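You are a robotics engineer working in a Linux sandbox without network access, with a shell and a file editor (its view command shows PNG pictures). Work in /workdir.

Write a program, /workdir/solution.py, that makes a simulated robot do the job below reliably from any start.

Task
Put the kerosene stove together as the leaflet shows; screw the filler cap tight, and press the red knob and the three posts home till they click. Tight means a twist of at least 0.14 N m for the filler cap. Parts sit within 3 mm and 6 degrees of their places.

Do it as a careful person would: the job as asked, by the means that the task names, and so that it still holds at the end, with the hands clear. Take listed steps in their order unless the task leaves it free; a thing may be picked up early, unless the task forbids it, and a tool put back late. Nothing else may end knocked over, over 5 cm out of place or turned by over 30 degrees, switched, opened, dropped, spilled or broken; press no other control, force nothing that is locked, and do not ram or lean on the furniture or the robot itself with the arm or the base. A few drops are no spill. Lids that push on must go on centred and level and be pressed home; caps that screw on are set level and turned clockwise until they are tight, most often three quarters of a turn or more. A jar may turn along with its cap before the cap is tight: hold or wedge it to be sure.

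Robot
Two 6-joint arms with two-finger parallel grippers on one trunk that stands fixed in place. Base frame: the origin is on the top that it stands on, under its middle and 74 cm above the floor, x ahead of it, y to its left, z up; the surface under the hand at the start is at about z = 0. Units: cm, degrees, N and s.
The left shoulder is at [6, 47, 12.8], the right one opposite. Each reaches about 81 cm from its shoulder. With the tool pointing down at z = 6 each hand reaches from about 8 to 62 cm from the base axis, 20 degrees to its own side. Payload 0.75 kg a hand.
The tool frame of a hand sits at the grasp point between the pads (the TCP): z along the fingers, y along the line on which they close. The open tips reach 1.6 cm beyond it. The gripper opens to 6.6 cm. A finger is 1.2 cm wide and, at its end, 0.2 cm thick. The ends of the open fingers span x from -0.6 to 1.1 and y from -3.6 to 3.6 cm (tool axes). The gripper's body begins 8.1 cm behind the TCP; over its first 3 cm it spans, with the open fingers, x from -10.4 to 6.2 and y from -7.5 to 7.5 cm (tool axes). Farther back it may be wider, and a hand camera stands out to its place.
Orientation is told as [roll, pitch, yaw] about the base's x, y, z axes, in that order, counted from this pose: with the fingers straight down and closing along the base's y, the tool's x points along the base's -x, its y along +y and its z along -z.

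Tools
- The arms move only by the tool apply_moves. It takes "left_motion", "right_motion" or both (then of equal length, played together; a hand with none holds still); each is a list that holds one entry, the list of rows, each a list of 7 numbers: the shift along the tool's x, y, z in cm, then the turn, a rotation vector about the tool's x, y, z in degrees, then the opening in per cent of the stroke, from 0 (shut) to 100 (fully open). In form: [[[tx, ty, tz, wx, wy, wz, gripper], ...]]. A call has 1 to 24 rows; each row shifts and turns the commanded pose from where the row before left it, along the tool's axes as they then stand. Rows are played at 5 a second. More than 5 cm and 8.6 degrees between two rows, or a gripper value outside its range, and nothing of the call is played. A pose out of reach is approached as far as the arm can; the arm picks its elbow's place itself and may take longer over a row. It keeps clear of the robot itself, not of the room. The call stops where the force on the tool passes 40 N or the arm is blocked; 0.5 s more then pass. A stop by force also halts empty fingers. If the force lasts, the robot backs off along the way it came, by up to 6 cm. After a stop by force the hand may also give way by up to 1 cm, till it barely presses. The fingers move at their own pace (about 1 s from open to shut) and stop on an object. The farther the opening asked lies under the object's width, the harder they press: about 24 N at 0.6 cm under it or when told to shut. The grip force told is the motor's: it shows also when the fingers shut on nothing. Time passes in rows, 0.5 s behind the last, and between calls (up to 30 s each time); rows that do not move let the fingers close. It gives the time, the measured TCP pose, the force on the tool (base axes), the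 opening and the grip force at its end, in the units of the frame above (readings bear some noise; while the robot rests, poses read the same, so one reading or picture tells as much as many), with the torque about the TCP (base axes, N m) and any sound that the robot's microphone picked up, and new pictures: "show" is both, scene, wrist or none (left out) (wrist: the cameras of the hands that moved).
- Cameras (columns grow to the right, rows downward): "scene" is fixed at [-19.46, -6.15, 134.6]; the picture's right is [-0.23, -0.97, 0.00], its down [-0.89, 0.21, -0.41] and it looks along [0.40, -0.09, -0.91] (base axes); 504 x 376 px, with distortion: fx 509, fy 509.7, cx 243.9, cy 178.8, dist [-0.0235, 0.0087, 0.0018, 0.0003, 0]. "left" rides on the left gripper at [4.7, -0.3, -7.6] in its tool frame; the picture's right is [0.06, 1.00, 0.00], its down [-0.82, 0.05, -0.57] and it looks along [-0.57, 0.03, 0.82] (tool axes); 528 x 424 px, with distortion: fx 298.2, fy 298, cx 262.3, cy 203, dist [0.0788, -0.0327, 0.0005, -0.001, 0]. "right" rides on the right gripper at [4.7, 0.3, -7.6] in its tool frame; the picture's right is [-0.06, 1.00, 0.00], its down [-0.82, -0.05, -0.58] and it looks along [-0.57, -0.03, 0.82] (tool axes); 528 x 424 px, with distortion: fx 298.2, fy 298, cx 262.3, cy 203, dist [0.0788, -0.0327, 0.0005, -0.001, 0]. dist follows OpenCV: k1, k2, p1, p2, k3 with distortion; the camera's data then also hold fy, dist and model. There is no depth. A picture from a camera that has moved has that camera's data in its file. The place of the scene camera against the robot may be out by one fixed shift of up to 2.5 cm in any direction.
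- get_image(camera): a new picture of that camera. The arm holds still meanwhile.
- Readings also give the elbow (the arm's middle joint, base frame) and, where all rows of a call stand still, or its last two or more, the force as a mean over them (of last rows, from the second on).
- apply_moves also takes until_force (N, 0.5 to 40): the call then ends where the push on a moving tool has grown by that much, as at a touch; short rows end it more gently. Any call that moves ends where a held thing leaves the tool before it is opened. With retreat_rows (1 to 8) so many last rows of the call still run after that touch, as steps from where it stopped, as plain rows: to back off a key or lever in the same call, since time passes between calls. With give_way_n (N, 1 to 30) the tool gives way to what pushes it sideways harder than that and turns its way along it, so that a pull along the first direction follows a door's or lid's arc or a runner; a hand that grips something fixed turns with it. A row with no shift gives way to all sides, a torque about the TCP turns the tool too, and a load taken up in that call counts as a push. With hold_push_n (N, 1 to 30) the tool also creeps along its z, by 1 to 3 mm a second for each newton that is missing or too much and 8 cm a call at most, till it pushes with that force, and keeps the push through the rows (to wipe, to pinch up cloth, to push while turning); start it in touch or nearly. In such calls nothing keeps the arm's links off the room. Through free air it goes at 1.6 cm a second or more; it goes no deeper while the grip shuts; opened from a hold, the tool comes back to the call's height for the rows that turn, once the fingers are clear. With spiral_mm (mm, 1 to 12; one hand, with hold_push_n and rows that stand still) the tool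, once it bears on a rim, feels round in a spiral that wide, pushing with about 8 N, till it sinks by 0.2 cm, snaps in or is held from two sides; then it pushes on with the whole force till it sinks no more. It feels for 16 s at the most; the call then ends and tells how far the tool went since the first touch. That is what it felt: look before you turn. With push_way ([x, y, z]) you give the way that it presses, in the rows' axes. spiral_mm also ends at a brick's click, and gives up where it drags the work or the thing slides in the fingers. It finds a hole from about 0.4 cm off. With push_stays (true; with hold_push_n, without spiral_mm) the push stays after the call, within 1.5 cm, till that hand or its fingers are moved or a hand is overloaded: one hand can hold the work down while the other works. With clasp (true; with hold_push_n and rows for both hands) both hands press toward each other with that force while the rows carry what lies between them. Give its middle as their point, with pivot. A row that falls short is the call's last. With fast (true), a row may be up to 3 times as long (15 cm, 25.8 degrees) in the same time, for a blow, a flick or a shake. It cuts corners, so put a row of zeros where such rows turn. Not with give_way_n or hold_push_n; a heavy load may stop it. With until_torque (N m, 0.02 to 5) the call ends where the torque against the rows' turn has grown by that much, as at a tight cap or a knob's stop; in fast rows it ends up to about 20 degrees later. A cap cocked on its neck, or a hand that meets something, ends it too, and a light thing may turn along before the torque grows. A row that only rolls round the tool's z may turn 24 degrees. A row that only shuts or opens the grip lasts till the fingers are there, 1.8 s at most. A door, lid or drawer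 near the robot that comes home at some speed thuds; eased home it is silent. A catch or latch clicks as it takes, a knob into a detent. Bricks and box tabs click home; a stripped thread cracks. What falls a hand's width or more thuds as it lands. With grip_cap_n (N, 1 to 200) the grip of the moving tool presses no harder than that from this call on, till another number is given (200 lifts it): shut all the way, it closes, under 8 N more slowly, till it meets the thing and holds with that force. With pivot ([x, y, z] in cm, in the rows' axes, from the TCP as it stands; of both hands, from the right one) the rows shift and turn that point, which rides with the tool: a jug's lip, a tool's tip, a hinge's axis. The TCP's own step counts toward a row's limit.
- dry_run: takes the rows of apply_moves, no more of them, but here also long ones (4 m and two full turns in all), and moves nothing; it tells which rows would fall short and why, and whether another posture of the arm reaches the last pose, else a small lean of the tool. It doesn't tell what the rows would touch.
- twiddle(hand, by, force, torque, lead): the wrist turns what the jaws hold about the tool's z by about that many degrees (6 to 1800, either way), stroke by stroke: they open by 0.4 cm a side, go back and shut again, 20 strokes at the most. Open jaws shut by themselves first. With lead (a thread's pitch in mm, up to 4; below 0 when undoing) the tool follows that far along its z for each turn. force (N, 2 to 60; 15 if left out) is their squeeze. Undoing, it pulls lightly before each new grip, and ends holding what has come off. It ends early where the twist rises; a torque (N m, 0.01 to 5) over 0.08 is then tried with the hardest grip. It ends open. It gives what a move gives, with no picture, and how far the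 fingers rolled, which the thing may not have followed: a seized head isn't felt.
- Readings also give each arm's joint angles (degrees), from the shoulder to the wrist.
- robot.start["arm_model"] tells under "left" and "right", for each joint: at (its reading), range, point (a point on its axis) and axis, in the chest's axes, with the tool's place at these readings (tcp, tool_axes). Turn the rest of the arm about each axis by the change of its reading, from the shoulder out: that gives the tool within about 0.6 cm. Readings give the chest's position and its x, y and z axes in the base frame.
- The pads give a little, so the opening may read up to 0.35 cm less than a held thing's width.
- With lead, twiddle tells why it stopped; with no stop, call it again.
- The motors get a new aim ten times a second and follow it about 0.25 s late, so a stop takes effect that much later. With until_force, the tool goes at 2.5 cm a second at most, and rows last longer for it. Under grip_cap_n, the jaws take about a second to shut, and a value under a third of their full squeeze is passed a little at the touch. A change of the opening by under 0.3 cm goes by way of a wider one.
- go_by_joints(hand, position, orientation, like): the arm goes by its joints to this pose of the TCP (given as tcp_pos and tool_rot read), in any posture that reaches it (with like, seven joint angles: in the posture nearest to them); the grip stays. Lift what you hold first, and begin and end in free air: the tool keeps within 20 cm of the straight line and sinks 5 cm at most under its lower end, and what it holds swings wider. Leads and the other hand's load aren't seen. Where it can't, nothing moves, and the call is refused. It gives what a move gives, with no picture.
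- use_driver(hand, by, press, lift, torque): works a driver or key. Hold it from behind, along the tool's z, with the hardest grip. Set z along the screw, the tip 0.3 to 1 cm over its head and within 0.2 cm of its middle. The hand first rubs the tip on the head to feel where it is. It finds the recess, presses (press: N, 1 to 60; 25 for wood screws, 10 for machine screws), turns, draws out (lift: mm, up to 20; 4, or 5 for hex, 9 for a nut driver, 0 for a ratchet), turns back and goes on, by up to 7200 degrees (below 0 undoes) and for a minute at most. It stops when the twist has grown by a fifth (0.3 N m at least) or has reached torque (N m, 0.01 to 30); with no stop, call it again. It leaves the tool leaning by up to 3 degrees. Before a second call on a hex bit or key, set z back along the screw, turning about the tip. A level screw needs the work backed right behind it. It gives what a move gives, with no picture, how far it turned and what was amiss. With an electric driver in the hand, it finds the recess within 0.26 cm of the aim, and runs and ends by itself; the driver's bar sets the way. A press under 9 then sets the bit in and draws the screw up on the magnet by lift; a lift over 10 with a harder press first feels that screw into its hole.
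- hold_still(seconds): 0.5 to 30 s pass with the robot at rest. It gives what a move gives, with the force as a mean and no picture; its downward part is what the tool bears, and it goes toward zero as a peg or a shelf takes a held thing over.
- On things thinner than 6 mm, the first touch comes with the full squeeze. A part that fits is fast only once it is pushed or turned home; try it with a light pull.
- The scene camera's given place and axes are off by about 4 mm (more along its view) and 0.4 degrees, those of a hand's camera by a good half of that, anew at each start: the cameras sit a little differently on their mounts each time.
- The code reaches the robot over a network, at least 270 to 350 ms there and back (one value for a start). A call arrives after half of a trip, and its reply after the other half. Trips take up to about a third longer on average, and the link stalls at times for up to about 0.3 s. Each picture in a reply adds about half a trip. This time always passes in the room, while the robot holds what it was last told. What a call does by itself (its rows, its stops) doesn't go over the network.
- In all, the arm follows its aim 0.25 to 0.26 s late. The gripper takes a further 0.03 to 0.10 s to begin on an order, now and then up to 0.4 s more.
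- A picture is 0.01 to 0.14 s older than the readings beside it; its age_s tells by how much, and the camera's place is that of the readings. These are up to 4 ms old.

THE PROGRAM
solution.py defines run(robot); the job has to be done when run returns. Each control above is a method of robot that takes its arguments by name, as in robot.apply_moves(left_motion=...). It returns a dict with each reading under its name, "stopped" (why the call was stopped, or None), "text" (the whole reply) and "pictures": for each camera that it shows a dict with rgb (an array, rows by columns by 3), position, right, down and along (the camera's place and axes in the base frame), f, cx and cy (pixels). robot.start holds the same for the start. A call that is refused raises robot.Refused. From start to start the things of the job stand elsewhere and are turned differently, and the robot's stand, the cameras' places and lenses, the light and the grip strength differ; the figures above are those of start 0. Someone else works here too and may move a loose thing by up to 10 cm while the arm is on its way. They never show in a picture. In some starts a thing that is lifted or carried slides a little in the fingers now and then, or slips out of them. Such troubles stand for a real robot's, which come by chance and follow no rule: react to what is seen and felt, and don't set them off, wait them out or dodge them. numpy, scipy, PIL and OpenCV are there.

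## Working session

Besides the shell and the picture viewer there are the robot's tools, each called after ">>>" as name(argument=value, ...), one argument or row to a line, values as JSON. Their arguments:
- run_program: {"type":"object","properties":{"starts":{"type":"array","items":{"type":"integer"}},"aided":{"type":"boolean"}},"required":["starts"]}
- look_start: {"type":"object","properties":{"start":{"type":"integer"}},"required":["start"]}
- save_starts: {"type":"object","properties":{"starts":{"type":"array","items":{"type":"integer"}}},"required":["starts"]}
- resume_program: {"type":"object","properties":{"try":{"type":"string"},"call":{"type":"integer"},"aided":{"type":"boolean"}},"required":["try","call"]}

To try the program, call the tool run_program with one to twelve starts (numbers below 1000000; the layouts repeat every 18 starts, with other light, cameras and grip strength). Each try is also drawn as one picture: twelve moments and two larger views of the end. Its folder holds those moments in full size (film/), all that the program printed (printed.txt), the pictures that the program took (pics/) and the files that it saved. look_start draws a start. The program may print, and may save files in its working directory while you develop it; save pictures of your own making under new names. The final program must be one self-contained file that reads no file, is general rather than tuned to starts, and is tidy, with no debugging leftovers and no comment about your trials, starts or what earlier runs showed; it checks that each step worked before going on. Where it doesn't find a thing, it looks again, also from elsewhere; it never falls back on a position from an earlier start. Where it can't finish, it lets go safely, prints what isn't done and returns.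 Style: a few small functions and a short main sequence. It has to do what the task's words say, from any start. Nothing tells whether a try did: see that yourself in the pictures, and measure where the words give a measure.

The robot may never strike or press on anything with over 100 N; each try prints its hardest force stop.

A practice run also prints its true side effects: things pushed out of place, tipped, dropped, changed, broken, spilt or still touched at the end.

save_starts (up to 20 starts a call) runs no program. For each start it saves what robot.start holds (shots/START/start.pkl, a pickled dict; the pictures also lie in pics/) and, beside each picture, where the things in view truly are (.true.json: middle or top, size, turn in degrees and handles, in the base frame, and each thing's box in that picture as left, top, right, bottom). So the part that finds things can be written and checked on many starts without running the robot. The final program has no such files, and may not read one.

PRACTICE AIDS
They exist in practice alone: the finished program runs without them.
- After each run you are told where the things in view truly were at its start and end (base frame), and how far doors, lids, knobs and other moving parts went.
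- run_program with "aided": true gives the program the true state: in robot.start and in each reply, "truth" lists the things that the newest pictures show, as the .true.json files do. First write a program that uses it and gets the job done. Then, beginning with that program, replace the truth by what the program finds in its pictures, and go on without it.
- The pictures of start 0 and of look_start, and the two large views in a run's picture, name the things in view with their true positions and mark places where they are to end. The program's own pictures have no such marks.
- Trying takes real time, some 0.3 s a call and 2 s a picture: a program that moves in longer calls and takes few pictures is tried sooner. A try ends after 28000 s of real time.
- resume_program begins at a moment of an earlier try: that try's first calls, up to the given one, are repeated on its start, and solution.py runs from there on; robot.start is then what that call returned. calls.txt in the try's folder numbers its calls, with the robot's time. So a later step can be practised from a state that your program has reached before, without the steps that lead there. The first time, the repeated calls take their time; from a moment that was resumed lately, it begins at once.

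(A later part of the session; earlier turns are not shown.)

```bash
cd /workdir && cat src/g_find.py src/h_handle.py
```

```text
# ---------------------------------------------------------------- finding things

CLEAR = 0.36    # the least score of a fit that is believed
FREE = (1.5, 1.5, 1.5, 4, 4, 4)
LOOKOUTS = ([(waist, -3, 83, 0, 121, 0) for waist in (-20, 0, 20, 40, 60, 80)]
            + [(waist, 23, 52, 0, 111, 0) for waist in (75, 60, 45, 20, -10)])
STANDPOINTS = [(30, -40, -10, 0), (27, 10, -15, -15), (30, 30, 20, 15), (26, 0, 0, 10),
               (27, 80, 0, -18), (26, 60, 25, 0), (26, -30, 25, 0), (27, -75, 5, 18)]
TABLE = np.stack(np.meshgrid(np.arange(6, 62, 0.5), np.arange(-76, 36, 0.5), [0], indexing="ij"), -1)[:, :, 0]


def camera_at(arm, target, distance, azimuth, lean, roll=0.0):
    """The tool's pose from which the camera sees a point, just beyond the fingertips. Azimuth 0 leans to the shoulder."""
    x, y = np.subtract(target[:2], arm.points[0, :2])
    T = pose(*target, rz=np.degrees(np.arctan2(y, x)) + azimuth) @ pose(ry=-lean) @ pose(rx=roll) @ DOWN
    return T @ pose(*(distance * np.array([0.42, 0, -0.91]) - (4.7, 0, -7.6)))


def adjust(arm, thing, sightings):
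    """Finds the arm's errors, and the pose of a thing, that best explain the sightings. Returns what is left over."""
    scale = np.r_[[1.5] * 6, [0.3] * 3, [2.0] * 3, 3, 3, 10]
    floor = np.diag(np.square([0.03, 0.03, 0.05, 0.12, 0.12, 0.12]))
    roots = [np.linalg.cholesky(inv(inv(weight + 1e-3 * np.eye(6)) + floor)).T for _, _, weight in sightings]

    def place(x):
        return thing.pose @ pose(x[12], x[13], rz=x[14])

    def misses(y):
        x = y * scale
        seen = [root @ between(arm.hand(q, x[:12]) @ arm.camera_mount @ T, place(x)) for (q, T, _), root in zip(sightings, roots)]
        return np.r_[np.ravel(seen), y]
    found = least_squares(misses, np.r_[arm.errors, 0, 0, 0] / scale, loss="soft_l1", f_scale=2)
    arm.errors, thing.pose = found.x[:12] * scale[:12], place(found.x * scale)
    note("adjust", arm.errors, thing.pose[:2, 3], heading(thing.pose), "rms", np.sqrt(np.mean(found.fun[:-15] ** 2)))
    return np.sqrt(np.mean(found.fun[:-15] ** 2))


def calibrate(job, arm, thing):
    """Looks at a thing from several sides to learn how far the arm truly is from its readings."""
    shape, known, sightings, misses = job.shapes()[thing], thing.pose, [], 0
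    for standpoint in STANDPOINTS:
        with suppress(Trouble):
            go(job, arm, arm.solve(camera_at(arm, apply(thing.pose, (0, 0, 5)), *standpoint)))
            view = arm.look()
            found = search([view], shape, thing.pose, 6 if len(sightings) < 2 else 3, (-6, -2, 2, 6), spread=FREE)
            found = fit([view], shape, found.pose, FREE)
            note_view(f"cal {found.score:.2f}", view, (shape, found.pose))
            if found.score > 0.4:
                sightings.append((view.q, inv(view.pose) @ found.pose, found.weight))
                misses = adjust(arm, thing, sightings)
    if misses > 1.5 or len(sightings) < (6 if arm is job.right else 2):
        arm.errors, thing.pose, thing.lost = np.zeros(12), known, True
        raise Trouble(f"the {thing.name} has moved or was not seen clearly")
    if arm is job.left:
        arm.base, thing.pose = known @ inv(thing.pose), known
    arm.calibrated = True


def chart(views, shape, z=0.0):
    """How well the views bear out a shape at each spot of the table."""
    def score(tile):
        middle = tile.mean((0, 1))
        seeing = [view for view in views if view.share(tile[::9, ::9]) > 0]
        return support(seeing, shape, raised(pose(*middle), z), (tile - middle).reshape(-1, 3), pitch=1).reshape(tile.shape[:2])
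    return np.block([[score(tile) for tile in np.split(strip, 8, axis=1)] for strip in np.split(TABLE, 4)])


def peaks(scores, count):
    for _ in range(count):
        best = TABLE[np.unravel_index(np.argmax(scores), scores.shape)]
        scores = np.where(norm(TABLE - best, axis=2) < 2.5, -1, scores)
        yield pose(*best)


def best_fit(views, shape, guesses, radius=0.5, turns=(0,), others=(), spread=LYING):
    """The best fit near any of the guesses, each in the three views that show most of it."""
    fits = [search(sorted(views, key=lambda view: -view.share(apply(T, shape.surface())))[:3], shape, T, radius, turns, others, spread)
            for T in guesses]
    merits = [found.score * support(views, shape, found.pose, np.zeros((1, 3)), others)[0] for found in fits]
    note("   fits", [(round(float(f.score), 2), round(float(m), 3), *f.pose[:2, 3].round().astype(int).tolist()) for f, m in zip(fits, merits)])
    return upright(fits[np.argmax(merits)].pose, guesses[0][2, 3]) if max(merits, default=0) > 0.085 else None


def redness(views, points, percentile=50):
    """The ratio of red to green that the views show at some points."""
    colours = np.vstack([(0, 0, 0), *(view.rgb[v, u][shown] for view in views for v, u, shown in [view.lookup(view.pixels(points))])])
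    return np.percentile((colours[:, 0] + 10) / (colours[:, 1] + 10), percentile)


def find(job, views, part, shape):
    """Searches the whole table for a part, with bare wood round it, where nothing else is known to stand."""
    scores, (radius, top), wood = chart(views, shape), shape.size(), redness(views, TABLE[20:70:4, 30:170:4])
    for other, T in job.things(part) + [(rod(9, 0, 16), pose(*arm.points[0])) for arm in (job.right, job.left)]:
        scores[norm((TABLE - T[:3, 3])[..., :2], axis=2) < min(other.size()[0], 9) + 0.8 * radius] = -1
    guesses = [T for T in peaks(scores, 3 if radius > 6 else 10)
               if redness(views, apply(T, rod(radius + 2, 0, 0).surface())) > 0.9 * wood
               and (redness(views, apply(T, grid(0.9, 0.3) + (0, 0, top)), 90) > 1.3 * wood) == (part.name == "knob")]
    return best_fit(views, shape, guesses[:5], turns=range(0, part.symmetry or 1, 5), others=job.things(part))


def find_rack(job, views):
    """Searches for the pattern in which the tubes and posts stand."""
    parts = [part for part in job.parts if part.hole is not None]
    if not parts:
        return None
    charts, options = {name: chart(views, shape, 0.5) for name, shape in {part.name: part.shape for part in parts}.items()}, []
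    for angle in range(0, 360, 3):
        steps = [np.rint(-2 * (pose(rz=angle) @ part.hole)[:2, 3]).astype(int) for part in parts]
        scores = sum(np.roll(charts[part.name], step, axis=(0, 1)) for part, step in zip(parts, steps))
        options.append((scores.max(), next(peaks(scores, 1)) @ pose(rz=angle)))
    options.sort(key=lambda option: -option[0])
    return best_fit(views, job.full_rack(), [T for _, T in options[:4]])


def look_round(job, arm, offset):
    """Pictures of the whole table, from the lookouts shifted by some joint angles."""
    views = []
    for angles in LOOKOUTS:
        if travel(job, arm, np.add(angles, offset)):
            views.append(arm.look())
            if arm.load:
                views[-1].mask_shape(arm.load.shape, arm.load_pose())
    return views


def calibrate_on_tank(job, arm, views):
    sightings = (best_fit([view], TANK, list(peaks(chart([view], TANK), 1)), 1, range(0, 360, 5), spread=FREE)
                 for view in sorted(views, key=lambda view: -view.share(grid(12, 2) + (33, -22, 5))))
    job.tank.pose = next((T for T in sightings if T is not None), None)
    if job.tank.pose is None:
        raise Trouble("the tank was not found")
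    calibrate(job, arm, job.tank)
    for view in views:
        view.pose = arm.hand(view.q) @ arm.camera_mount


def locate_all(job, views):
    """Checks each thing where it was, then searches for the others, the largest first."""
    shapes = job.shapes()
    for thing, shape in shapes.items():
        found = None if thing.pose is None else best_fit(views, shape, [thing.pose], 1.5, (-4, 0, 4))
        thing.pose, thing.lost = thing.pose if found is None else found, found is None
    for thing, shape in sorted(shapes.items(), key=lambda item: -item[1].size()[0]):
        if thing.lost:
            found = find_rack(job, views) if thing is job.rack else find(job, views, thing, shape)
            thing.pose, thing.lost = thing.pose if found is None else found, found is None
        note("survey", thing.name, None if thing.lost else (thing.pose[:2, 3], round(heading(thing.pose))))


def survey(job):
    """Looks over the table, and again from elsewhere if a thing is missing. The first time, it calibrates the arm."""
    arm, views = job.right, []
    for offset in ((0, 0, 0, 0, 0, 0), (10, 0, 0, 0, -8, 0)):
        views += look_round(job, arm, offset)
        if not arm.calibrated:
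            calibrate_on_tank(job, arm, views)
        locate_all(job, views)
        if not any(thing.lost for thing in job.shapes()):
            break
    note_views(views, *job.things())
    if not job.tank.lost:
        job.fence_in()


# ---------------------------------------------------------------- picking

def backed_off(tool, distance):
    way = np.array([0, 0, 1]) - tool[:3, 2]
    return pose(*distance * way / norm(way)) @ tool


def sight_rack(job, view):
    """Measures the rack. Its pattern repeats, so places farther off are tried too."""
    near, far = (search([view], job.full_rack(), job.rack.pose, radius, (-4, 0, 4)) for radius in (2, 10))
    found = far if far.score > 1.15 * near.score and far.points > near.points / 2 else near
    note("rack", found.score, found.points, between(job.rack.pose, found.pose), "far", far.score)
    job.rack.lost = found.score < 0.28
    if job.rack.lost:
        raise Trouble("the rack is not where it was")
    job.rack.pose = upright(found.pose, 0)
    return found.pose


def sight(job, arm, part):
    """Measures a part from close by."""
    view = arm.look()
    if part.hole is not None:
        rack = sight_rack(job, view)
        guess = rack @ part.hole @ pose(rz=heading(part.pose) - heading(rack))
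        found = fit([view], part.shape, guess, (0.05, 0.05, 0.03, 1.5, 1.5, 0.1), [(job.full_rack(part), rack)])
    else:
        radius, spread = (2.5, LYING) if part.pose[2, 3] < 1 else (0.7, (0.5, 0.5, 0.3, 2, 2, 3))
        found = search([view], part.shape, part.pose, radius, (-8, -4, 0, 4, 8) if part.symmetry else (0,), job.things(part), spread)
    note("found", found.score, found.points, between(part.pose, found.pose))
    note_view(f"pre {part.name} {found.score:.2f}", view, (part.shape, found.pose), *job.things(part)[:2])
    moved, part.pose, part.lost = norm((found.pose - part.pose)[:3, 3]), found.pose, found.score < CLEAR
    if part.lost or moved > 2:
        raise Trouble(f"the {part.name} is not where it was")


def grasp(job, arm, part, options):
    """Takes a part with the first of the grips that the robot can get to, and lifts it."""
    for cost, grip, start in options[:8]:
        goal = arm.solve(backed_off(start @ grip, 6))
        note("grasp", part.name, "cost", cost, "lean", 180 - tilt(grip), "heading", heading(start), start[:3, 3])
        if travel(job, arm, goal, beyond=arm.straight(raised(start @ grip, -0.3), 3, goal)):
            break
    else:
        raise Trouble(f"the {part.name} is out of reach")
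    part.pose = start
    sight(job, arm, part)
    tool = part.pose @ grip
    arm.line(backed_off(tool, 3), opening=gape(part))
    arm.learn_sag(arm.solve(backed_off(tool, 3), arm.q))
    arm.line(tool, pace=1)
    note("at grip", between(tool, arm.tool()))
    held = inv(arm.tool()) @ part.pose
    arm.grip(0)
    note("closed", arm.width, arm.reply[arm.side + "_grip_force"], "moved", between(inv(held), inv(part.pose) @ arm.tool()))
    if not arm.holds(part):
        arm.grip(gape(part))
        raise Trouble(f"the fingers missed the {part.name}")
    arm.load, arm.held = part, pose(y=-(held @ grip @ PAD)[1, 3]) @ held
    part.hole = None
    arm.line(raised(arm.tool(), 4), pace=1.5)


def measure_load(arm, view, others=()):
    """Finds from a picture how the part sits in the fingers, also after it has slid down or swung."""
    part, guess, pad = arm.load, arm.load_pose(), upright(arm.tool() @ PAD)
    view = view.unmasked() if part.shape.size()[0] < part.width / 2 + 0.1 else view
    axis, loose = ((0, 0, 0.25), (0.1, 0.05, 1, 1, 2, 3)) if part.offset else ((0, 1, 0), (0.3, 0.05, 1, 1, 15, 1.5))
    swung = [pad @ pose(0, 0, 0, *np.multiply(axis, angle)) @ inv(pad) @ guess for angle in range(-16, 17, 2)]
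    starts = likeliest([view], part.shape, swung, np.outer(np.arange(-0.4, 1.3, 0.1), (0, 0, -1)), others, 0.25)
    kept = fit([view], part.shape, guess, (0.15, 0.05, 0.2, 1, 3, 2), others, guess, inv(guess) @ pad, (6, 4, 3, 2, 1.5, 1, 1))
    slid = max((fit([view], part.shape, guess, loose, others, start, inv(guess) @ pad) for start in starts[:8]),
               key=lambda found: found.score - norm(between(pad, found.pose @ inv(guess) @ pad) / (15, 50, 30, 450, 400, 450)))
    found = slid if slid.score > kept.score + 0.06 else kept
    note("load", found.score, found.points, between(pad, found.pose @ inv(guess) @ pad), "kept", kept.score, "slid", slid.score)
    arm.held = inv(arm.tool()) @ found.pose


def release(arm):
    """Opens the fingers, and draws them up and back to where the camera sees the part."""
    part, tool = arm.load, arm.tool()
    part.pose, arm.load = arm.load_pose(), None
    arm.grip(part.width + 0.7)
    arm.line(raised(arm.tool(), 3.2))
    arm.line(backed_off(tool, 7), opening=STROKE)


def set_down(job, arm, place):
    """Stands the held part on the table."""
    place = turns(job, arm, arm.load, place, inv(arm.held), gape(arm.load))[0][1]
    go(job, arm, arm.solve(raised(place, 4) @ inv(arm.held)))
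    measure_load(arm, arm.look())
    arm.line(raised(place, 0.8) @ inv(arm.held))
    for height in np.arange(0.3, -1.3, -0.3):
        arm.line(raised(place, height) @ inv(arm.held))
        note("set down", height, arm.load_pose()[2, 3], arm.reply[arm.side + "_force"])
        if arm.reply[arm.side + "_force"][2] > 5:
            break
    part = arm.load
    release(arm)
    part.pose = upright(part.pose, 0)


def free_spots(job, part, arm):
    """Places on the table with room for a part, those first that this arm and the right arm reach best."""
    spots, obstacles = TABLE[::4, ::4].reshape(-1, 3), job.obstacles(part)
    room = np.array([norm(obstacles[:, :2] - spot[:2], axis=1).min() for spot in spots]) - part.shape.size()[0]
    reach = [norm(spots[:, :2] - hand.points[0, :2], axis=1) for hand in (job.right, arm)]
    cost = np.maximum(reach[0] - 45, 0) ** 2 + np.maximum(reach[1] - 50, 0) ** 2 + 15 * np.maximum(9 - room, 0) ** 2
    return [pose(*spots[i]) for i in np.argsort(cost) if room[i] > 3 and 15 < spots[i, 0] < 52 and -60 < spots[i, 1] < 20]


def pass_over(job, part):
    """The left arm stands a part where the right arm can take it."""
    arm = job.left
    go(job, job.right, PARKED)
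    if not arm.calibrated:
        calibrate(job, arm, job.rack)
    for spot in free_spots(job, part, arm)[:12:3]:
        options = grip_options(job, arm, part, spot)
        note("spot", spot[:2, 3], [option[0] for option in options[:1]])
        if options:
            grasp(job, arm, part, options)
            set_down(job, arm, spot)
            break
    go(job, arm, PARKED)


def fetch(job, part):
    """Gets a part into the right hand."""
    if part.hole is not None:
        part.pose = job.rack.pose @ part.hole
    seat = job.tank.pose @ part.seat
    options = grip_options(job, job.right, part, seat)
    if part.hole is None and norm(part.pose[:2, 3] - job.right.points[0, :2]) > 58 and not (options and options[0][0] < 7):
        pass_over(job, part)
        options = grip_options(job, job.right, part, seat)
    grasp(job, job.right, part, options)
```

```bash
cd /workdir && cat src/i_fit.py src/z_notes.py build.py
```

```text
# ---------------------------------------------------------------- fitting

TIGHT = 0.14    # N m


def find_stove(job, view, part, at):
    """The pose of the stove as a picture shows it beside a part that stands or hangs at a pose."""
    stove, others, spread = job.stove(part), [(part.shape, at)], (0.2, 0.2, 0.08, 0.15, 0.15, 0.7)
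    found = fit([view], stove, job.tank.pose, spread, others)
    if found.points < 80:
        return job.tank.pose
    moved = search([view], stove, job.tank.pose, 2, (0,) if found.score > 0.4 else (-6, -3, 0, 3, 6), others, spread)
    found = moved if moved.score > 1.15 * found.score else found
    note("stove", found.score, found.points, between(job.tank.pose, found.pose))
    note_view(f"{part.name} {found.score:.2f} {found.points}", view, (part.shape, at), (stove, found.pose))
    job.tank.lost = found.score < 0.3
    if job.tank.lost:
        raise Trouble("the stove is not where it was")
    job.tank.pose = upright(found.pose, 0)
    return found.pose


def trim(arm, seat):
    """Brings the held part over its seat by the wrist alone, whose joints have the least friction."""
    def miss(q):
        now = arm.tool(q) @ arm.held
        return np.r_[(seat - now)[:2, 3], 0.05 * between(now, seat)[5]]
    for _ in range(4):
        note("trim", miss(arm.q), "tilt", between(seat, arm.load_pose())[3:5], "z", (arm.load_pose() - seat)[2, 3])
        if norm(miss(arm.q)) < 0.06:
            break
        slopes = np.transpose([miss(arm.q) - miss(arm.q + step) for step in np.eye(6)[3:]])
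        step = np.linalg.solve(slopes.T @ slopes + 1e-4 * np.eye(3), slopes.T @ miss(arm.q))
        arm.play([arm.q + np.r_[0, 0, 0, np.clip(0.8 * step, -2, 2)]])


def bring_over(job, arm):
    """Carries the held part over the stove. Returns its seat in the tank's frame, turned as it will go on."""
    part = arm.load
    for cost, seat in turns(job, arm, part, job.tank.pose @ part.seat, inv(arm.held), part.width + 0.7)[:6]:
        local, above = inv(job.tank.pose) @ seat, pose(z=headroom(job, part))
        with suppress(OutOfReach):
            if part.name == "plate" and travel(job, arm, arm.solve(raised(above @ seat, 4) @ inv(arm.held) @ pose(9))):
                find_stove(job, arm.look(), part, arm.load_pose())
            if cost < np.inf and travel(job, arm, arm.solve(above @ job.tank.pose @ local @ inv(arm.held))):
                return local
    raise Trouble(f"the {part.name} cannot be brought to its seat")


def hover(job, arm):
    """Brings the held part, level and centred, to just above its seat. Returns the seat."""
    part, local = arm.load, bring_over(job, arm)
    for gap in (2.0, 0.45, 0.45, 0.45):
        view = arm.look()
        measure_load(arm, view, [(job.stove(), job.tank.pose)])
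        seat = upright(find_stove(job, view, part, arm.load_pose()) @ local)
        miss = between(raised(seat, part.depth + 0.45), arm.load_pose())
        if (abs(miss) < (0.35, 0.35, 0.35, 1.2, 1.2, 2)).all():
            break
        goal = raised(seat, part.depth + gap) @ inv(arm.held)
        arm.line(goal)
        arm.learn_sag(arm.solve(goal, arm.q))
    trim(arm, seat)
    return seat


def lower(arm, seat, height, push=0.0):
    """Takes the held part straight down to a height over its seat. Returns the height at which it is held up, if it is."""
    arm.line(pose(*(raised(seat, height) - arm.load_pose())[:3, 3]) @ arm.tool(), pace=0.4, push=push)
    note("lower", height, push, "rel", between(seat, arm.load_pose()), "F", arm.reply["right_force"], "w", arm.width)
    return (arm.load_pose() - seat)[2, 3] if arm.reply[arm.side + "_force"][2] > 4.5 else -np.inf


def put_on(job, arm):
    """Seats the held part and lets go of it."""
    part = arm.load
    seat = hover(job, arm)
    if part.depth > 0.8 and lower(arm, seat, part.depth - 0.55) > part.depth - 0.35:
        raise Trouble(f"the {part.name} has caught on a rim")
    if part.clicks:
        arm.heard = ""
        lower(arm, seat, 0, push=4)
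        for force in range(8, 27, 3):
            if "snap" not in arm.heard:
                arm.press(force)
        if "snap" not in arm.heard:
            raise Trouble(f"the {part.name} has not clicked")
    else:
        if part.depth > 0.8:
            lower(arm, seat, 0.3)
            trim(arm, seat)
        if lower(arm, seat, -0.1, push=1) > 0.33:
            raise Trouble(f"the {part.name} has not gone home")
    part.seat, part.placed = inv(job.tank.pose) @ upright(seat, part.seat[2, 3]), True
    release(arm)


def is_seated(job, view, part):
    """Measures a part that should stand in its seat."""
    stove = find_stove(job, view, part, job.tank.pose @ part.seat)
    seat = stove @ part.seat
    found = fit([view], part.shape, seat, (0.15, 0.15, 0.3, 2, 2, 2), [(job.stove(part), stove)], reaches=(8, 6, 4, 3, 2, 1, 1))
    miss = between(seat, found.pose)
    note("check", found.score, found.points, miss)
    note_view(f"check {found.score:.2f}", view, (part.shape, found.pose), (job.stove(part), stove))
    part.pose, part.lost = found.pose, found.score < 0.3
    return not part.lost and norm(miss[:2]) < 0.25 and miss[2] < 0.35 and norm(miss[3:5]) < 3


def check(job, arm, part):
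    """Looks whether a part stands in its seat, from other sides too if it doesn't seem to."""
    for azimuth in (None, -45, 45):
        if azimuth:
            with suppress(Trouble):
                go(job, arm, arm.solve(camera_at(arm, apply(job.tank.pose @ part.seat, (0, 0, part.level)), 18, azimuth, 10)))
        if is_seated(job, arm.look(), part):
            note_truth(arm, part)
            return
    note_truth(arm, part)
    part.placed = False
    raise Trouble(f"the {part.name} does not sit in its place")


def cap_grip(arm, cap, wrist, height=0.0):
    """The joint angles at which the fingers are round the cap, with the wrist turned about so far."""
    middle = apply(cap.pose, (0, 0, cap.level + height))
    x, y = middle[:2] - arm.points[0, :2]
    return arm.solve(pose(*middle, rz=np.degrees(np.arctan2(y, x)) - wrist) @ DOWN @ inv(PAD))


def sweep(arm, cap, start, end, height=0.0, push=0.0):
    """Turns the fingers about the cap's axis. Returns the torque against a clockwise turn at the end."""
    wrists = np.linspace(start, end, abs(end - start) // 8 + 2)[1:]
    arm.play([cap_grip(arm, cap, wrist, height) for wrist in wrists], rest=2, push=push)
    note("twist", end, arm.reply["right_moment"][2], arm.reply["right_force"], arm.width, (arm.tool() - arm.tool(cap_grip(arm, cap, end, height)))[:3, 3])
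    return arm.reply[arm.side + "_moment"][2]


def centre_on(arm, cap):
    """Measures the cap between the open fingers, and brings them to its middle."""
    found = search([arm.look()], cap.shape, cap.pose, 0.6, spread=(0.3, 0.3, 0.15, 0.3, 0.3, 1))
    note("centre", found.score, found.points, (found.pose - cap.pose)[:3, 3], found.pose[2, 3])
    if found.score < 0.3:
        raise Trouble("the cap is not between the fingers")
    cap.pose = upright(found.pose)
    for _ in range(3):
        miss = between(arm.tool(cap_grip(arm, cap, -140)), arm.tool())
        note("miss", miss)
        if norm(miss[:2]) > 0.12:
            arm.play([cap_grip(arm, cap, -140)])


def stroke(arm, cap, friction):
    """Grips the cap and turns it, step by step. Returns whether it has stood fast while the fingers slid round it."""
    centre_on(arm, cap)
    arm.grip(0)
    fast = []
    for wrist in range(-102, 165, 38):
        fast.append(sweep(arm, cap, wrist - 38, wrist, push=3) > friction + TIGHT)
        cap.turned += 38 * (not any(fast))
        if sum(fast[-3:]) == 2:
            break
    stands = sum(fast[-3:]) == 2
    if stands and cap.turned < 200:
        sweep(arm, cap, wrist, -165)
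        arm.grip(cap.width + 1.4)
        cap.turned, cap.placed = 0, False
        raise Trouble("the cap has jammed")
    arm.grip(cap.width + 1.4)
    if not stands:
        sweep(arm, cap, wrist, -140, 0.1)
    return stands


def screw_tight(job, arm, cap):
    go(job, arm, cap_grip(arm, cap, -165, 3))
    friction = np.mean([sweep(arm, cap, wrist, wrist + 8, 3) for wrist in (-164, -156, -148)])
    arm.line(arm.tool(cap_grip(arm, cap, -140)), pace=0.8, opening=cap.width + 1.4)
    tight = any(stroke(arm, cap, friction) for _ in range(8))
    arm.line(raised(arm.tool(), 6), opening=STROKE)
    if not tight:
        raise Trouble("the cap has not come tight")
    cap.seat[2, 3] = 5.3
    check(job, arm, cap)


# ---------------------------------------------------------------- the job

def draw_back(job):
    """Lifts the hands out of whatever they were doing, and parks the left one."""
    for arm in (job.right, job.left):
        with suppress(Trouble):
            if arm.tool()[2, 3] < 22:
                arm.line(raised(arm.tool(), 4), pace=1)
            if not arm.load:
                arm.grip(STROKE)
    go(job, job.left, PARKED)


def missing(job, part):
    return [thing for thing in job.shapes() if thing.lost and thing in (job.tank, part if part.hole is None else job.rack)]


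def assemble(job, part):
    """Fits one part, trying again when a step has not worked."""
    arm = job.right
    for tries_left in range(9, -1, -1):
        try:
            if missing(job, part):
                survey(job)
            if missing(job, part):
                raise Trouble(f"the {missing(job, part)[0].name} was not found")
            if not part.placed:
                if not arm.load:
                    fetch(job, part)
                put_on(job, arm)
            check(job, arm, part)
            if part.name == "cap":
                screw_tight(job, arm, part)
            return
        except Trouble as trouble:
            note("TROUBLE", trouble)
            if not tries_left:
                raise
            draw_back(job)


def put_away(job, arm):
    """Stands what the hand still holds on a free spot, and parks the arm."""
    for spot in free_spots(job, arm.load, arm)[:20:4] if arm.load else ():
        with suppress(Trouble):
            if arm.load:
                set_down(job, arm, spot)
    go(job, arm, PARKED)


def run(robot):
    job = Job(robot)
    to_do = list(job.parts)
    try:
        go(job, job.left, PARKED)
        while to_do:
            note_checkpoint(job, to_do[0].name)
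            assemble(job, to_do[0])
            to_do.pop(0)
    except (Trouble, robot.Refused) as trouble:
        print(f"Stopped: {trouble}. Not fitted: {', '.join(part.name for part in to_do)}.")
    for arm in (job.left, job.right):
        with suppress(Trouble, robot.Refused):
            put_away(job, arm)
# ---- development only
import os, pickle, time, traceback
np.set_printoptions(precision=2, suppress=True, linewidth=220)
_LOG = []; _STATE = dict(n=0, clock=0.0, file=None, calls=0)
def note(*words):
    if _STATE['file'] is None: _STATE['file'] = open('log.txt', 'w')
    print(f"[{_STATE['calls']} {_STATE['clock']:.0f}]", *[round(float(w), 2) if isinstance(w, (float, np.floating)) else w for w in words], file=_STATE['file'], flush=True)
def overlay(view, items, scale=2, others=()):
    im = (255 * (view.rgb[..., ::-1] / 255.) ** .7)
    im = cv2.resize((im * np.where(view.free, 1, .75)[..., None]).astype(np.uint8), None, fx=scale, fy=scale, interpolation=cv2.INTER_CUBIC)
    for k, (shape, T) in enumerate(items):
        uv = view.pixels(view.outline(shape, T, [*others, *[i for j, i in enumerate(items) if j != k]])[0]); uv = uv[view.lookup(uv)[2]]
        for u, v in uv: cv2.circle(im, (int(((u + .5) * scale - .5) * 16), int(((v + .5) * scale - .5) * 16)), 13, [(0, 0, 255), (255, 0, 255), (255, 255, 0), (0, 255, 255)][k % 4], -1, cv2.LINE_AA, 4)
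    return np.ascontiguousarray(im[::-1, ::-1]) if view.rgb.shape[1] == 528 else im
def note_view(name, view, *items, others=()):
    os.makedirs('ov', exist_ok=True); _STATE['n'] += 1
    im = overlay(view, items, others=others); cv2.putText(im, f"{_STATE['n']} {name}", (5, 25), 0, .9, (0, 255, 255), 2)
    cv2.imwrite(f"ov/{_STATE['n']:03d}.jpg", im, [cv2.IMWRITE_JPEG_QUALITY, 88]); note('view', _STATE['n'], name)
    _LOG.append(dict(view=name, n=_STATE['n'], call=_STATE['calls'], pose=view.pose, free=np.packbits(view.free), items=[T for _, T in items]))
def note_data(name, **data): _LOG.append(dict(data=name, call=_STATE['calls'], **data))
class Spy:
    def __init__(s, robot): s.robot, s.start, s.Refused = robot, robot.start, robot.Refused; _LOG.append(dict(start=robot.start))
    def __getattr__(s, name):
        def call(**kw):
            r = getattr(s.robot, name)(**kw); _STATE['calls'] += 1; _STATE['clock'] = r.get('clock', _STATE['clock'])
            _LOG.append(dict(call=_STATE['calls'], name=name, kw=kw, r={k: ({c: {a: b for a, b in p.items() if a != 'rgb'} for c, p in v.items()} if k == 'pictures' else v) for k, v in r.items()}))
            extra = [l for l in r['text'].split('\n') if l and not l.startswith(('clock', 'left_', 'right_', 'chest', 'right joints', 'left joints'))]
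            if extra and name != 'get_image' and r['text'] != 'every row is in reach': note('  >>', name, ' | '.join(extra)[:600])
            return r
        return call
def note_run(main, robot):
    t, c = time.time(), time.process_time()
    try: main(Spy(robot))
    except Exception: note(traceback.format_exc()); print(traceback.format_exc()[-600:])
    finally:
        note('real', time.time() - t, 'cpu', time.process_time() - c); pickle.dump(_LOG, open('log.pkl', 'wb'))
def note_play(arm, rows, path):
    if len(path): note("   play", len(rows), "miss", arm.q - path[-1], "cm", (arm.forward(arm.q) - arm.forward(path[-1]))[:3, 3], "w", arm.width, "F", arm.reply[arm.side + "_force"])
def note_views(views, *items):
    for v in views: note_view('survey', v, *items)
def note_checkpoint(job, name):
    os.makedirs('cp', exist_ok=True)
    def arm(a): return dict(vars(a), robot=None, reply={k: v for k, v in a.reply.items() if k != 'pictures'}, load=None if a.load is None else job.parts.index(a.load))
    state = {k: ([dict(vars(p), shape=None) for p in v] if k == 'parts' else dict(vars(v), shape=None) if isinstance(v, Part) else arm(v) if isinstance(v, Arm) else v) for k, v in vars(job).items()}
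    pickle.dump(state, open(f"cp/{_STATE['calls']}.pkl", 'wb')); note('CHECKPOINT', _STATE['calls'], name)
def restore(robot, path):
    state = pickle.load(open(path, 'rb')); job = Job.__new__(Job); vars(job).update(state)
    job.tank, job.rack, job.parts = Part('tank', TANK, symmetry=360), Part('rack', RACK), all_parts()
    for side in ('right', 'left'):
        a = Arm.__new__(Arm); vars(a).update(state[side]); a.robot = robot; a.base = getattr(a, 'base', np.eye(4)); setattr(job, side, a)
        if a.load is not None: a.load = job.parts[a.load]
    for p, d in zip([job.tank, job.rack, *job.parts], [state['tank'], state['rack'], *state['parts']]):
        p.pose, p.hole, p.placed, p.seat, p.lost, p.turned = d['pose'], d['hole'], d.get('placed', d.get('fitted')), d['seat'], d.get('lost', d['pose'] is None), d.get('turned', 0)
    if 'far' not in state: job.far = job.side = 0
    return job
def note_truth(arm, part, look=False):
    if 'truth' not in arm.robot.start: return
    if look: arm.look()
    T = arm.reply.get('truth') or []
    note('truth', [(t['name'], *t['centre'][:2], t['foot_top_z'][0], t['tilt'], t['yaw']) for t in T if 'tank' in t['name'] or (part.name in t['name'] and (part.pose is None or norm(np.subtract(t['centre'][:2], part.pose[:2, 3])) < 3))])
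import sys,glob,re
# build.py [extra files] -> solution.py with notes;  build.py final -> clean solution.py; always writes dev/lib.py
core=''.join(open(f).read() for f in sorted(glob.glob('/workdir/src/[a-y]_*.py')))
notes=open('/workdir/src/z_notes.py').read()
open('/workdir/dev/lib.py','w').write(core+notes)
if sys.argv[1:]==['final']:
    text=''.join(l for l in core.splitlines(True) if not re.match(r'\s*note(_\w+)?\(',l)).rstrip()+'\n'
    open('/workdir/solution.py','w').write(text)
elif sys.argv[1:]!=['lib']:
    text=core+notes+''.join(open(f).read() for f in sys.argv[1:])+'\n_main = run\ndef run(robot): note_run(_main, robot)\n'
    open('/workdir/solution.py','w').write(text)
```

```bash
cd /workdir && python3 build.py && python3 -c "import solution"
```

```text
(no output)
```

>>> run_program(
  starts=[50,51,52,53,54,55],
  aided=true,
)

```text
start 50: the program ran to its end; ended at 1489 s after 769 calls; force stops 1, the hardest at 56 N; side effects: none; picture: runs/014_start50/film.png
truly, at the start (base frame, cm): stove tank middle [33.0, -18.0, 4.3], turned -90.0 degrees; wick tube middle [24.8, 12.5, 3.1], turned 89.0 degrees; wick tube middle [24.7, 7.5, 3.1], turned 89.0 degrees; wick tube middle [24.6, 2.5, 3.1], turned 89.0 degrees; wick tube middle [24.5, -2.5, 3.1], turned 89.0 degrees; wick tube middle [29.2, 7.4, 3.1], turned 89.0 degrees; wick tube middle [29.1, 2.4, 3.1], turned 89.0 degrees; burner plate middle [46.6, 0.7, 1.0], turned -98.0 degrees; narrow sleeve middle [41.8, 12.9, 3.6], turned 56.0 degrees; wide sleeve middle [47.1, -58.2, 3.6], turned 91.0 degrees; heat shield middle [21.8, -55.3, 3.0], turned 109.0 degrees; flame spreader middle [48.7, -22.4, 1.2], turned 93.0 degrees; pot ring middle [39.5, -40.0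, 1.2], turned -90.0 degrees; steel post middle [34.3, 10.8, 7.2], turned 89.0 degrees; steel post middle [34.2, 4.8, 7.2], turned 89.0 degrees; steel post middle [34.1, -1.2, 7.2], turned 89.0 degrees
truly, at the end (base frame, cm): stove tank middle [33.0, -18.1, 4.3], turned -90.0 degrees; burner plate middle [33.2, -18.0, 9.6], turned -150.0 degrees; narrow sleeve middle [33.1, -17.9, 12.5], turned 77.0 degrees; wide sleeve middle [33.1, -17.9, 12.5], turned 137.0 degrees; heat shield middle [33.2, -17.9, 11.9], turned -172.0 degrees; flame spreader middle [33.1, -17.9, 16.6], turned 59.0 degrees; pot ring middle [39.5, -40.0, 1.2], turned -90.0 degrees; steel post middle [24.4, -52.0, 6.7], turned -75.0 degrees; steel post middle [24.9, -18.1, 11.7], turned 34.0 degrees; steel post middle [37.0, -11.0, 11.7], turned 96.0 degrees; filler cap middle [29.0, -11.2, 6.2], turned 149.0 degrees; wick knob middle [29.1, -24.9, 6.4], turned 113.0 degrees; cinnamon cup middle [40.7, 47.5, 2.0], turned 90.0 degrees; coriander cup middle [32.3, 47.2, 2.0], turned 90.0 degrees; chilli cup middle [24.0, 48.0, 2.0], turned 90.0 degrees; cup lid middle [40.5, 31.1, 0.6], turned 90.0 degrees
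Stopped: the post has caught on a rim. Not fitted: post, ring.

start 51: the program ran to its end; ended at 1295 s after 701 calls; force stops 0; side effects: none; picture: runs/014_start51/film.png
truly, at the start (base frame, cm): stove tank middle [33.0, -18.0, 4.3], turned -90.0 degrees; wick tube middle [23.1, 13.9, 3.1], turned 73.0 degrees; wick tube middle [21.6, 9.1, 3.1], turned 73.0 degrees; wick tube middle [20.1, 4.4, 3.1], turned 73.0 degrees; wick tube middle [18.6, -0.4, 3.1], turned 73.0 degrees; wick tube middle [25.9, 7.8, 3.1], turned 73.0 degrees; wick tube middle [24.4, 3.0, 3.1], turned 73.0 degrees; burner plate middle [43.8, 1.4, 1.0], turned -90.0 degrees; narrow sleeve middle [41.2, 12.5, 3.6], turned 93.0 degrees; wide sleeve middle [55.7, -49.4, 3.6], turned 72.0 degrees; heat shield middle [28.0, -57.8, 3.0], turned 95.0 degrees; flame spreader middle [50.5, -20.8, 1.2], turned 106.0 degrees; pot ring middle [37.8, -39.5, 1.2], turned -90.0 degrees; steel post middle [31.7, 9.7, 7.2], turned 73.0 degrees; steel post middle [29.9, 3.9, 7.2], turned 73.0 degrees; steel post middle [28.2, -1.8, 7.2], turned 73.0 degrees
truly, at the end (base frame, cm): stove tank middle [33.0, -17.9, 4.3], turned -90.0 degrees; burner plate middle [33.0, -17.9, 9.6], turned -150.0 degrees; narrow sleeve middle [33.0, -17.9, 12.5], turned 108.0 degrees; wide sleeve middle [33.0, -18.0, 12.5], turned 57.0 degrees; heat shield middle [33.0, -17.9, 11.9], turned 156.0 degrees; flame spreader middle [33.0, -18.0, 16.6], turned 77.0 degrees; pot ring middle [32.9, -18.0, 18.4], turned 30.0 degrees; steel post middle [24.9, -17.9, 11.7], turned 16.0 degrees; steel post middle [37.1, -10.9, 11.7], turned 45.0 degrees; wick knob middle [29.0, -24.8, 6.4], turned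 119.0 degrees; cinnamon cup middle [40.7, 47.5, 2.0], turned 90.0 degrees; coriander cup middle [32.3, 47.2, 2.0], turned 90.0 degrees; cardamom cup middle [32.7, 39.2, 2.0], turned 90.0 degrees; cup lid middle [41.0, 39.3, 0.6], turned 90.0 degrees; chilli cup middle [24.0, 48.0, 2.0], turned 90.0 degrees; pepper cup middle [24.5, 39.5, 2.0], turned 90.0 degrees

start 52: the program ran to its end; ended at 1351 s after 715 calls; force stops 0; side effects: none; picture: runs/014_start52/film.png
truly, at the start (base frame, cm): stove tank middle [33.0, -18.0, 4.3], turned -90.0 degrees; burner plate middle [47.6, 0.6, 1.0], turned -94.0 degrees; narrow sleeve middle [37.0, 16.3, 3.6], turned 77.0 degrees; wide sleeve middle [53.6, -57.0, 3.6], turned 82.0 degrees; heat shield middle [21.1, -57.9, 3.0], turned 88.0 degrees; flame spreader middle [49.3, -14.2, 1.2], turned 103.0 degrees; pot ring middle [39.5, -40.0, 1.2], turned -90.0 degrees; steel post middle [28.7, 8.1, 7.2], turned 56.0 degrees; steel post middle [25.3, 3.1, 7.2], turned 56.0 degrees; steel post middle [22.0, -1.9, 7.2], turned 56.0 degrees; filler cap middle [17.5, -32.2, 0.9], turned 95.0 degrees; wick knob middle [25.6, -41.7, 1.0], turned 83.0 degrees; cinnamon cup middle [40.7, 47.5, 2.0], turned 90.0 degrees; coriander cup middle [32.3, 47.2, 2.0], turned 90.0 degrees; cardamom cup middle [32.7, 39.2, 2.0], turned 90.0 degrees; cup lid middle [41.0, 39.3, 0.6], turned 90.0 degrees
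truly, at the end (base frame, cm): stove tank middle [33.0, -18.0, 4.3], turned -90.0 degrees; burner plate middle [32.9, -18.2, 9.6], turned -90.0 degrees; narrow sleeve middle [33.0, -18.3, 12.5], turned 64.0 degrees; wide sleeve middle [33.0, -18.3, 12.5], turned 113.0 degrees; heat shield middle [32.9, -18.4, 11.9], turned 180.0 degrees; flame spreader middle [33.0, -18.4, 16.6], turned 59.0 degrees; pot ring middle [39.5, -40.0, 1.2], turned -90.0 degrees; steel post middle [28.7, 7.9, 7.2], turned 56.0 degrees; steel post middle [25.4, 2.9, 7.2], turned 56.0 degrees; steel post middle [49.8, -55.6, 6.7], turned -34.0 degrees; filler cap middle [29.0, -11.2, 6.2], turned 79.0 degrees; wick knob middle [29.0, -24.8, 6.4], turned 112.0 degrees; cinnamon cup middle [40.7, 47.5, 2.0], turned 90.0 degrees; coriander cup middle [32.3, 47.2, 2.0], turned 90.0 degrees; cardamom cup middle [32.7, 39.2, 2.0], turned 90.0 degrees; cup lid middle [41.0, 39.3, 0.6], turned 90.0 degrees
Stopped: the post has not clicked. Not fitted: post, post, post, ring.

start 53: the program ran to its end; ended at 1162 s after 591 calls; force stops 0; side effects: none; picture: runs/014_start53/film.png
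truly, at the start (base frame, cm): stove tank middle [32.7, -18.5, 4.3], turned -88.0 degrees; wick tube middle [12.6, 4.6, 3.1], turned 126.0 degrees; wick tube middle [18.5, -3.5, 3.1], turned 126.0 degrees; wick tube middle [16.3, 7.3, 3.1], turned 126.0 degrees; burner plate middle [44.7, 0.6, 1.0], turned -85.0 degrees; narrow sleeve middle [39.0, 12.3, 3.6], turned 96.0 degrees; wide sleeve middle [43.5, -57.5, 3.6], turned 67.0 degrees; heat shield middle [22.3, -57.9, 3.0], turned 90.0 degrees; flame spreader middle [48.6, -25.4, 1.2], turned 94.0 degrees; pot ring middle [39.5, -40.0, 1.2], turned -90.0 degrees; steel post middle [18.2, 13.0, 7.2], turned 126.0 degrees; steel post middle [21.8, 8.2, 7.2], turned 126.0 degrees; steel post middle [25.3, 3.4, 7.2], turned 126.0 degrees; filler cap middle [18.5, -31.9, 0.9], turned 60.0 degrees; wick knob middle [20.8, -42.3, 1.0], turned 115.0 degrees; cinnamon cup middle [40.7, 47.5, 2.0], turned 90.0 degrees
truly, at the end (base frame, cm): stove tank middle [32.8, -18.4, 4.3], turned -89.0 degrees; wick tube middle [35.6, -16.7, 7.6], turned 47.0 degrees; burner plate middle [32.8, -18.4, 9.6], turned -89.0 degrees; narrow sleeve middle [32.9, -18.4, 12.5], turned 69.0 degrees; wide sleeve middle [32.8, -18.5, 12.5], turned 113.0 degrees; heat shield middle [32.8, -18.3, 11.9], turned -178.0 degrees; flame spreader middle [32.9, -18.4, 16.6], turned 35.0 degrees; pot ring middle [32.8, -18.4, 18.4], turned 32.0 degrees; steel post middle [37.0, -25.4, 11.7], turned 166.0 degrees; steel post middle [24.7, -18.6, 11.7], turned 61.0 degrees; filler cap middle [28.7, -11.7, 6.2], turned 137.0 degrees; cinnamon cup middle [40.7, 47.5, 2.0], turned 90.0 degrees; coriander cup middle [32.3, 47.2, 2.0], turned 90.0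 degrees; cardamom cup middle [32.7, 39.2, 2.0], turned 90.0 degrees; cup lid middle [41.0, 39.3, 0.6], turned 90.0 degrees; chilli cup middle [24.0, 48.0, 2.0], turned 90.0 degrees

start 54: the program ran to its end; ended at 204 s after 103 calls; force stops 0; side effects: none; picture: runs/014_start54/film.png
truly, at the start (base frame, cm): stove tank middle [33.0, -18.0, 4.3], turned -90.0 degrees; wick tube middle [22.1, 17.0, 3.1], turned 70.0 degrees; wick tube middle [20.4, 12.3, 3.1], turned 70.0 degrees; wick tube middle [18.7, 7.6, 3.1], turned 70.0 degrees; wick tube middle [17.0, 2.9, 3.1], turned 70.0 degrees; wick tube middle [24.6, 10.8, 3.1], turned 70.0 degrees; wick tube middle [22.9, 6.1, 3.1], turned 70.0 degrees; burner plate middle [48.1, 1.1, 1.0], turned -87.0 degrees; narrow sleeve middle [45.3, 14.3, 3.6], turned 122.0 degrees; wide sleeve middle [40.2, -58.4, 3.6], turned 91.0 degrees; heat shield middle [25.9, -55.4, 3.0], turned 92.0 degrees; flame spreader middle [51.9, -18.3, 1.2], turned 93.0 degrees; pot ring middle [42.8, -40.0, 1.2], turned -84.0 degrees; steel post middle [30.5, 12.4, 7.2], turned 70.0 degrees; steel post middle [28.5, 6.7, 7.2], turned 70.0 degrees; steel post middle [26.5, 1.1, 7.2], turned 70.0 degrees
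truly, at the end (base frame, cm): stove tank middle [33.0, -18.0, 4.3], turned -90.0 degrees; wick tube middle [22.1, 17.0, 3.1], turned 70.0 degrees; wick tube middle [20.4, 12.3, 3.1], turned 70.0 degrees; wick tube middle [18.7, 7.6, 3.1], turned 70.0 degrees; wick tube middle [17.0, 2.9, 3.1], turned 70.0 degrees; wick tube middle [24.6, 10.8, 3.1], turned 70.0 degrees; wick tube middle [22.9, 6.1, 3.1], turned 70.0 degrees; burner plate middle [48.1, 1.1, 1.0], turned -87.0 degrees; narrow sleeve middle [45.3, 14.3, 3.6], turned 122.0 degrees; wide sleeve middle [40.2, -58.4, 3.6], turned 91.0 degrees; heat shield middle [25.9, -55.4, 3.0], turned 92.0 degrees; flame spreader middle [51.9, -18.3, 1.2], turned 93.0 degrees; pot ring middle [42.8, -40.0, 1.2], turned -84.0 degrees; steel post middle [30.5, 12.4, 7.2], turned 70.0 degrees; steel post middle [28.5, 6.7, 7.2], turned 70.0 degrees; steel post middle [26.5, 1.1, 7.2], turned 70.0 degrees
Stopped: a pose is beyond a joint's range. Not fitted: knob, cap, tube, tube, tube, tube, tube, tube, plate, shield, wide sleeve, narrow sleeve, spreader, post, post, post, ring.

start 55: the program ran to its end; ended at 1348 s after 723 calls; force stops 0; side effects: none; picture: runs/014_start55/film.png
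truly, at the start (base frame, cm): stove tank middle [33.0, -28.0, 4.3], turned -90.0 degrees; wick tube middle [15.7, 1.5, 3.1], turned 115.0 degrees; wick tube middle [17.8, -3.1, 3.1], turned 115.0 degrees; wick tube middle [19.9, -7.6, 3.1], turned 115.0 degrees; wick tube middle [22.0, -12.2, 3.1], turned 115.0 degrees; wick tube middle [21.9, -1.2, 3.1], turned 115.0 degrees; wick tube middle [24.0, -5.7, 3.1], turned 115.0 degrees; burner plate middle [42.6, -9.1, 1.0], turned -95.0 degrees; narrow sleeve middle [49.7, 3.8, 3.6], turned 99.0 degrees; wide sleeve middle [49.2, -68.4, 3.6], turned 75.0 degrees; heat shield middle [20.3, -63.5, 3.0], turned 96.0 degrees; flame spreader middle [48.6, -32.9, 1.2], turned 118.0 degrees; pot ring middle [37.4, -49.6, 1.2], turned -88.0 degrees; steel post middle [25.0, 4.1, 7.2], turned 115.0 degrees; steel post middle [27.5, -1.4, 7.2], turned 115.0 degrees; steel post middle [30.0, -6.8, 7.2], turned 115.0 degrees
truly, at the end (base frame, cm): stove tank middle [33.0, -28.0, 4.3], turned -90.0 degrees; wick tube middle [30.1, -26.2, 7.6], turned 92.0 degrees; burner plate middle [33.1, -27.9, 9.6], turned -150.0 degrees; narrow sleeve middle [33.0, -27.9, 12.5], turned 114.0 degrees; wide sleeve middle [33.0, -28.0, 12.5], turned 118.0 degrees; heat shield middle [33.1, -27.9, 11.9], turned -173.0 degrees; flame spreader middle [33.0, -27.9, 16.6], turned 57.0 degrees; pot ring middle [33.0, -27.9, 18.4], turned -90.0 degrees; steel post middle [37.1, -35.0, 11.7], turned 164.0 degrees; steel post middle [24.9, -28.0, 11.7], turned 45.0 degrees; steel post middle [37.1, -21.0, 11.7], turned 16.0 degrees; filler cap middle [29.1, -21.1, 6.2], turned 64.0 degrees; cinnamon cup middle [40.7, 37.5, 2.0], turned 90.0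 degrees; coriander cup middle [32.3, 37.2, 2.0], turned 90.0 degrees; round spice box middle [33.5, 54.0, 1.8], turned -90.0 degrees; chilli cup middle [24.0, 38.0, 2.0], turned 90.0 degrees
```

```bash
cd /workdir && for s in 50 51 52 53 54 55; do echo "== $s"; grep -E "TROUBLE|Trace|Error|real " runs/014_start$s/log.txt; done
```

```text
== 50
[360 720] TROUBLE the arm was stopped
[369 736] TROUBLE the shield is not where it was
[547 1082] TROUBLE the post has caught on a rim
[561 1106] TROUBLE the post has caught on a rim
[573 1127] TROUBLE the post has caught on a rim
[633 1244] TROUBLE the post has caught on a rim
[645 1266] TROUBLE the post has caught on a rim
[657 1287] TROUBLE the post has caught on a rim
[671 1314] TROUBLE the post has caught on a rim
[684 1337] TROUBLE the post has caught on a rim
[699 1363] TROUBLE the post has caught on a rim
[712 1385] TROUBLE the post has caught on a rim
[726 1410] TROUBLE the post has caught on a rim
[742 1437] TROUBLE the post has caught on a rim
[754 1458] TROUBLE the post has caught on a rim
[769 1489] real 1573.3 cpu 184.55
== 51
[233 456] TROUBLE the tube has caught on a rim
[549 1041] TROUBLE the post has caught on a rim
[562 1063] TROUBLE the post has caught on a rim
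[577 1087] TROUBLE the post has caught on a rim
[593 1112] TROUBLE the post has caught on a rim
[609 1138] TROUBLE the post has caught on a rim
[623 1160] TROUBLE the post has caught on a rim
[639 1186] TROUBLE the post has caught on a rim
[654 1210] TROUBLE the post has caught on a rim
[701 1295] real 1386.36 cpu 165.66
== 52
[201 421] TROUBLE the tube has caught on a rim
[493 989] TROUBLE the post has caught on a rim
[514 1024] TROUBLE the post has not clicked
[538 1062] TROUBLE the post has not clicked
[562 1103] TROUBLE the post has not clicked
[583 1137] TROUBLE the post has not clicked
[604 1172] TROUBLE the post has not clicked
[625 1206] TROUBLE the post has not clicked
[649 1244] TROUBLE the post has not clicked
[673 1282] TROUBLE the post has not clicked
[697 1320] TROUBLE the post has not clicked
[715 1351] real 1513.03 cpu 144.74
== 53
[203 425] TROUBLE the tube has caught on a rim
[539 1067] TROUBLE the post has caught on a rim
[591 1161] real 1273.3 cpu 142.94
== 54
[62 103] TROUBLE a pose is beyond a joint's range
[67 137] TROUBLE a pose is beyond a joint's range
[71 144] TROUBLE a pose is beyond a joint's range
[75 151] TROUBLE a pose is beyond a joint's range
[79 159] TROUBLE a pose is beyond a joint's range
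[83 166] TROUBLE a pose is beyond a joint's range
[87 173] TROUBLE a pose is beyond a joint's range
[91 180] TROUBLE a pose is beyond a joint's range
[95 188] TROUBLE a pose is beyond a joint's range
[99 195] TROUBLE a pose is beyond a joint's range
[103 204] real 192.6 cpu 43.07
== 55
[78 155] TROUBLE the knob has caught on a rim
[94 176] TROUBLE the knob has caught on a rim
[255 495] TROUBLE the tube has caught on a rim
[269 515] TROUBLE the tube has caught on a rim
[333 628] TROUBLE the tube has caught on a rim
[541 1026] TROUBLE the post has caught on a rim
[557 1051] TROUBLE the post has caught on a rim
[619 1167] TROUBLE the post has caught on a rim
[648 1219] TROUBLE the fingers missed the ring
[656 1230] TROUBLE the ring is not where it was
[723 1348] real 1402.3 cpu 167.88
```

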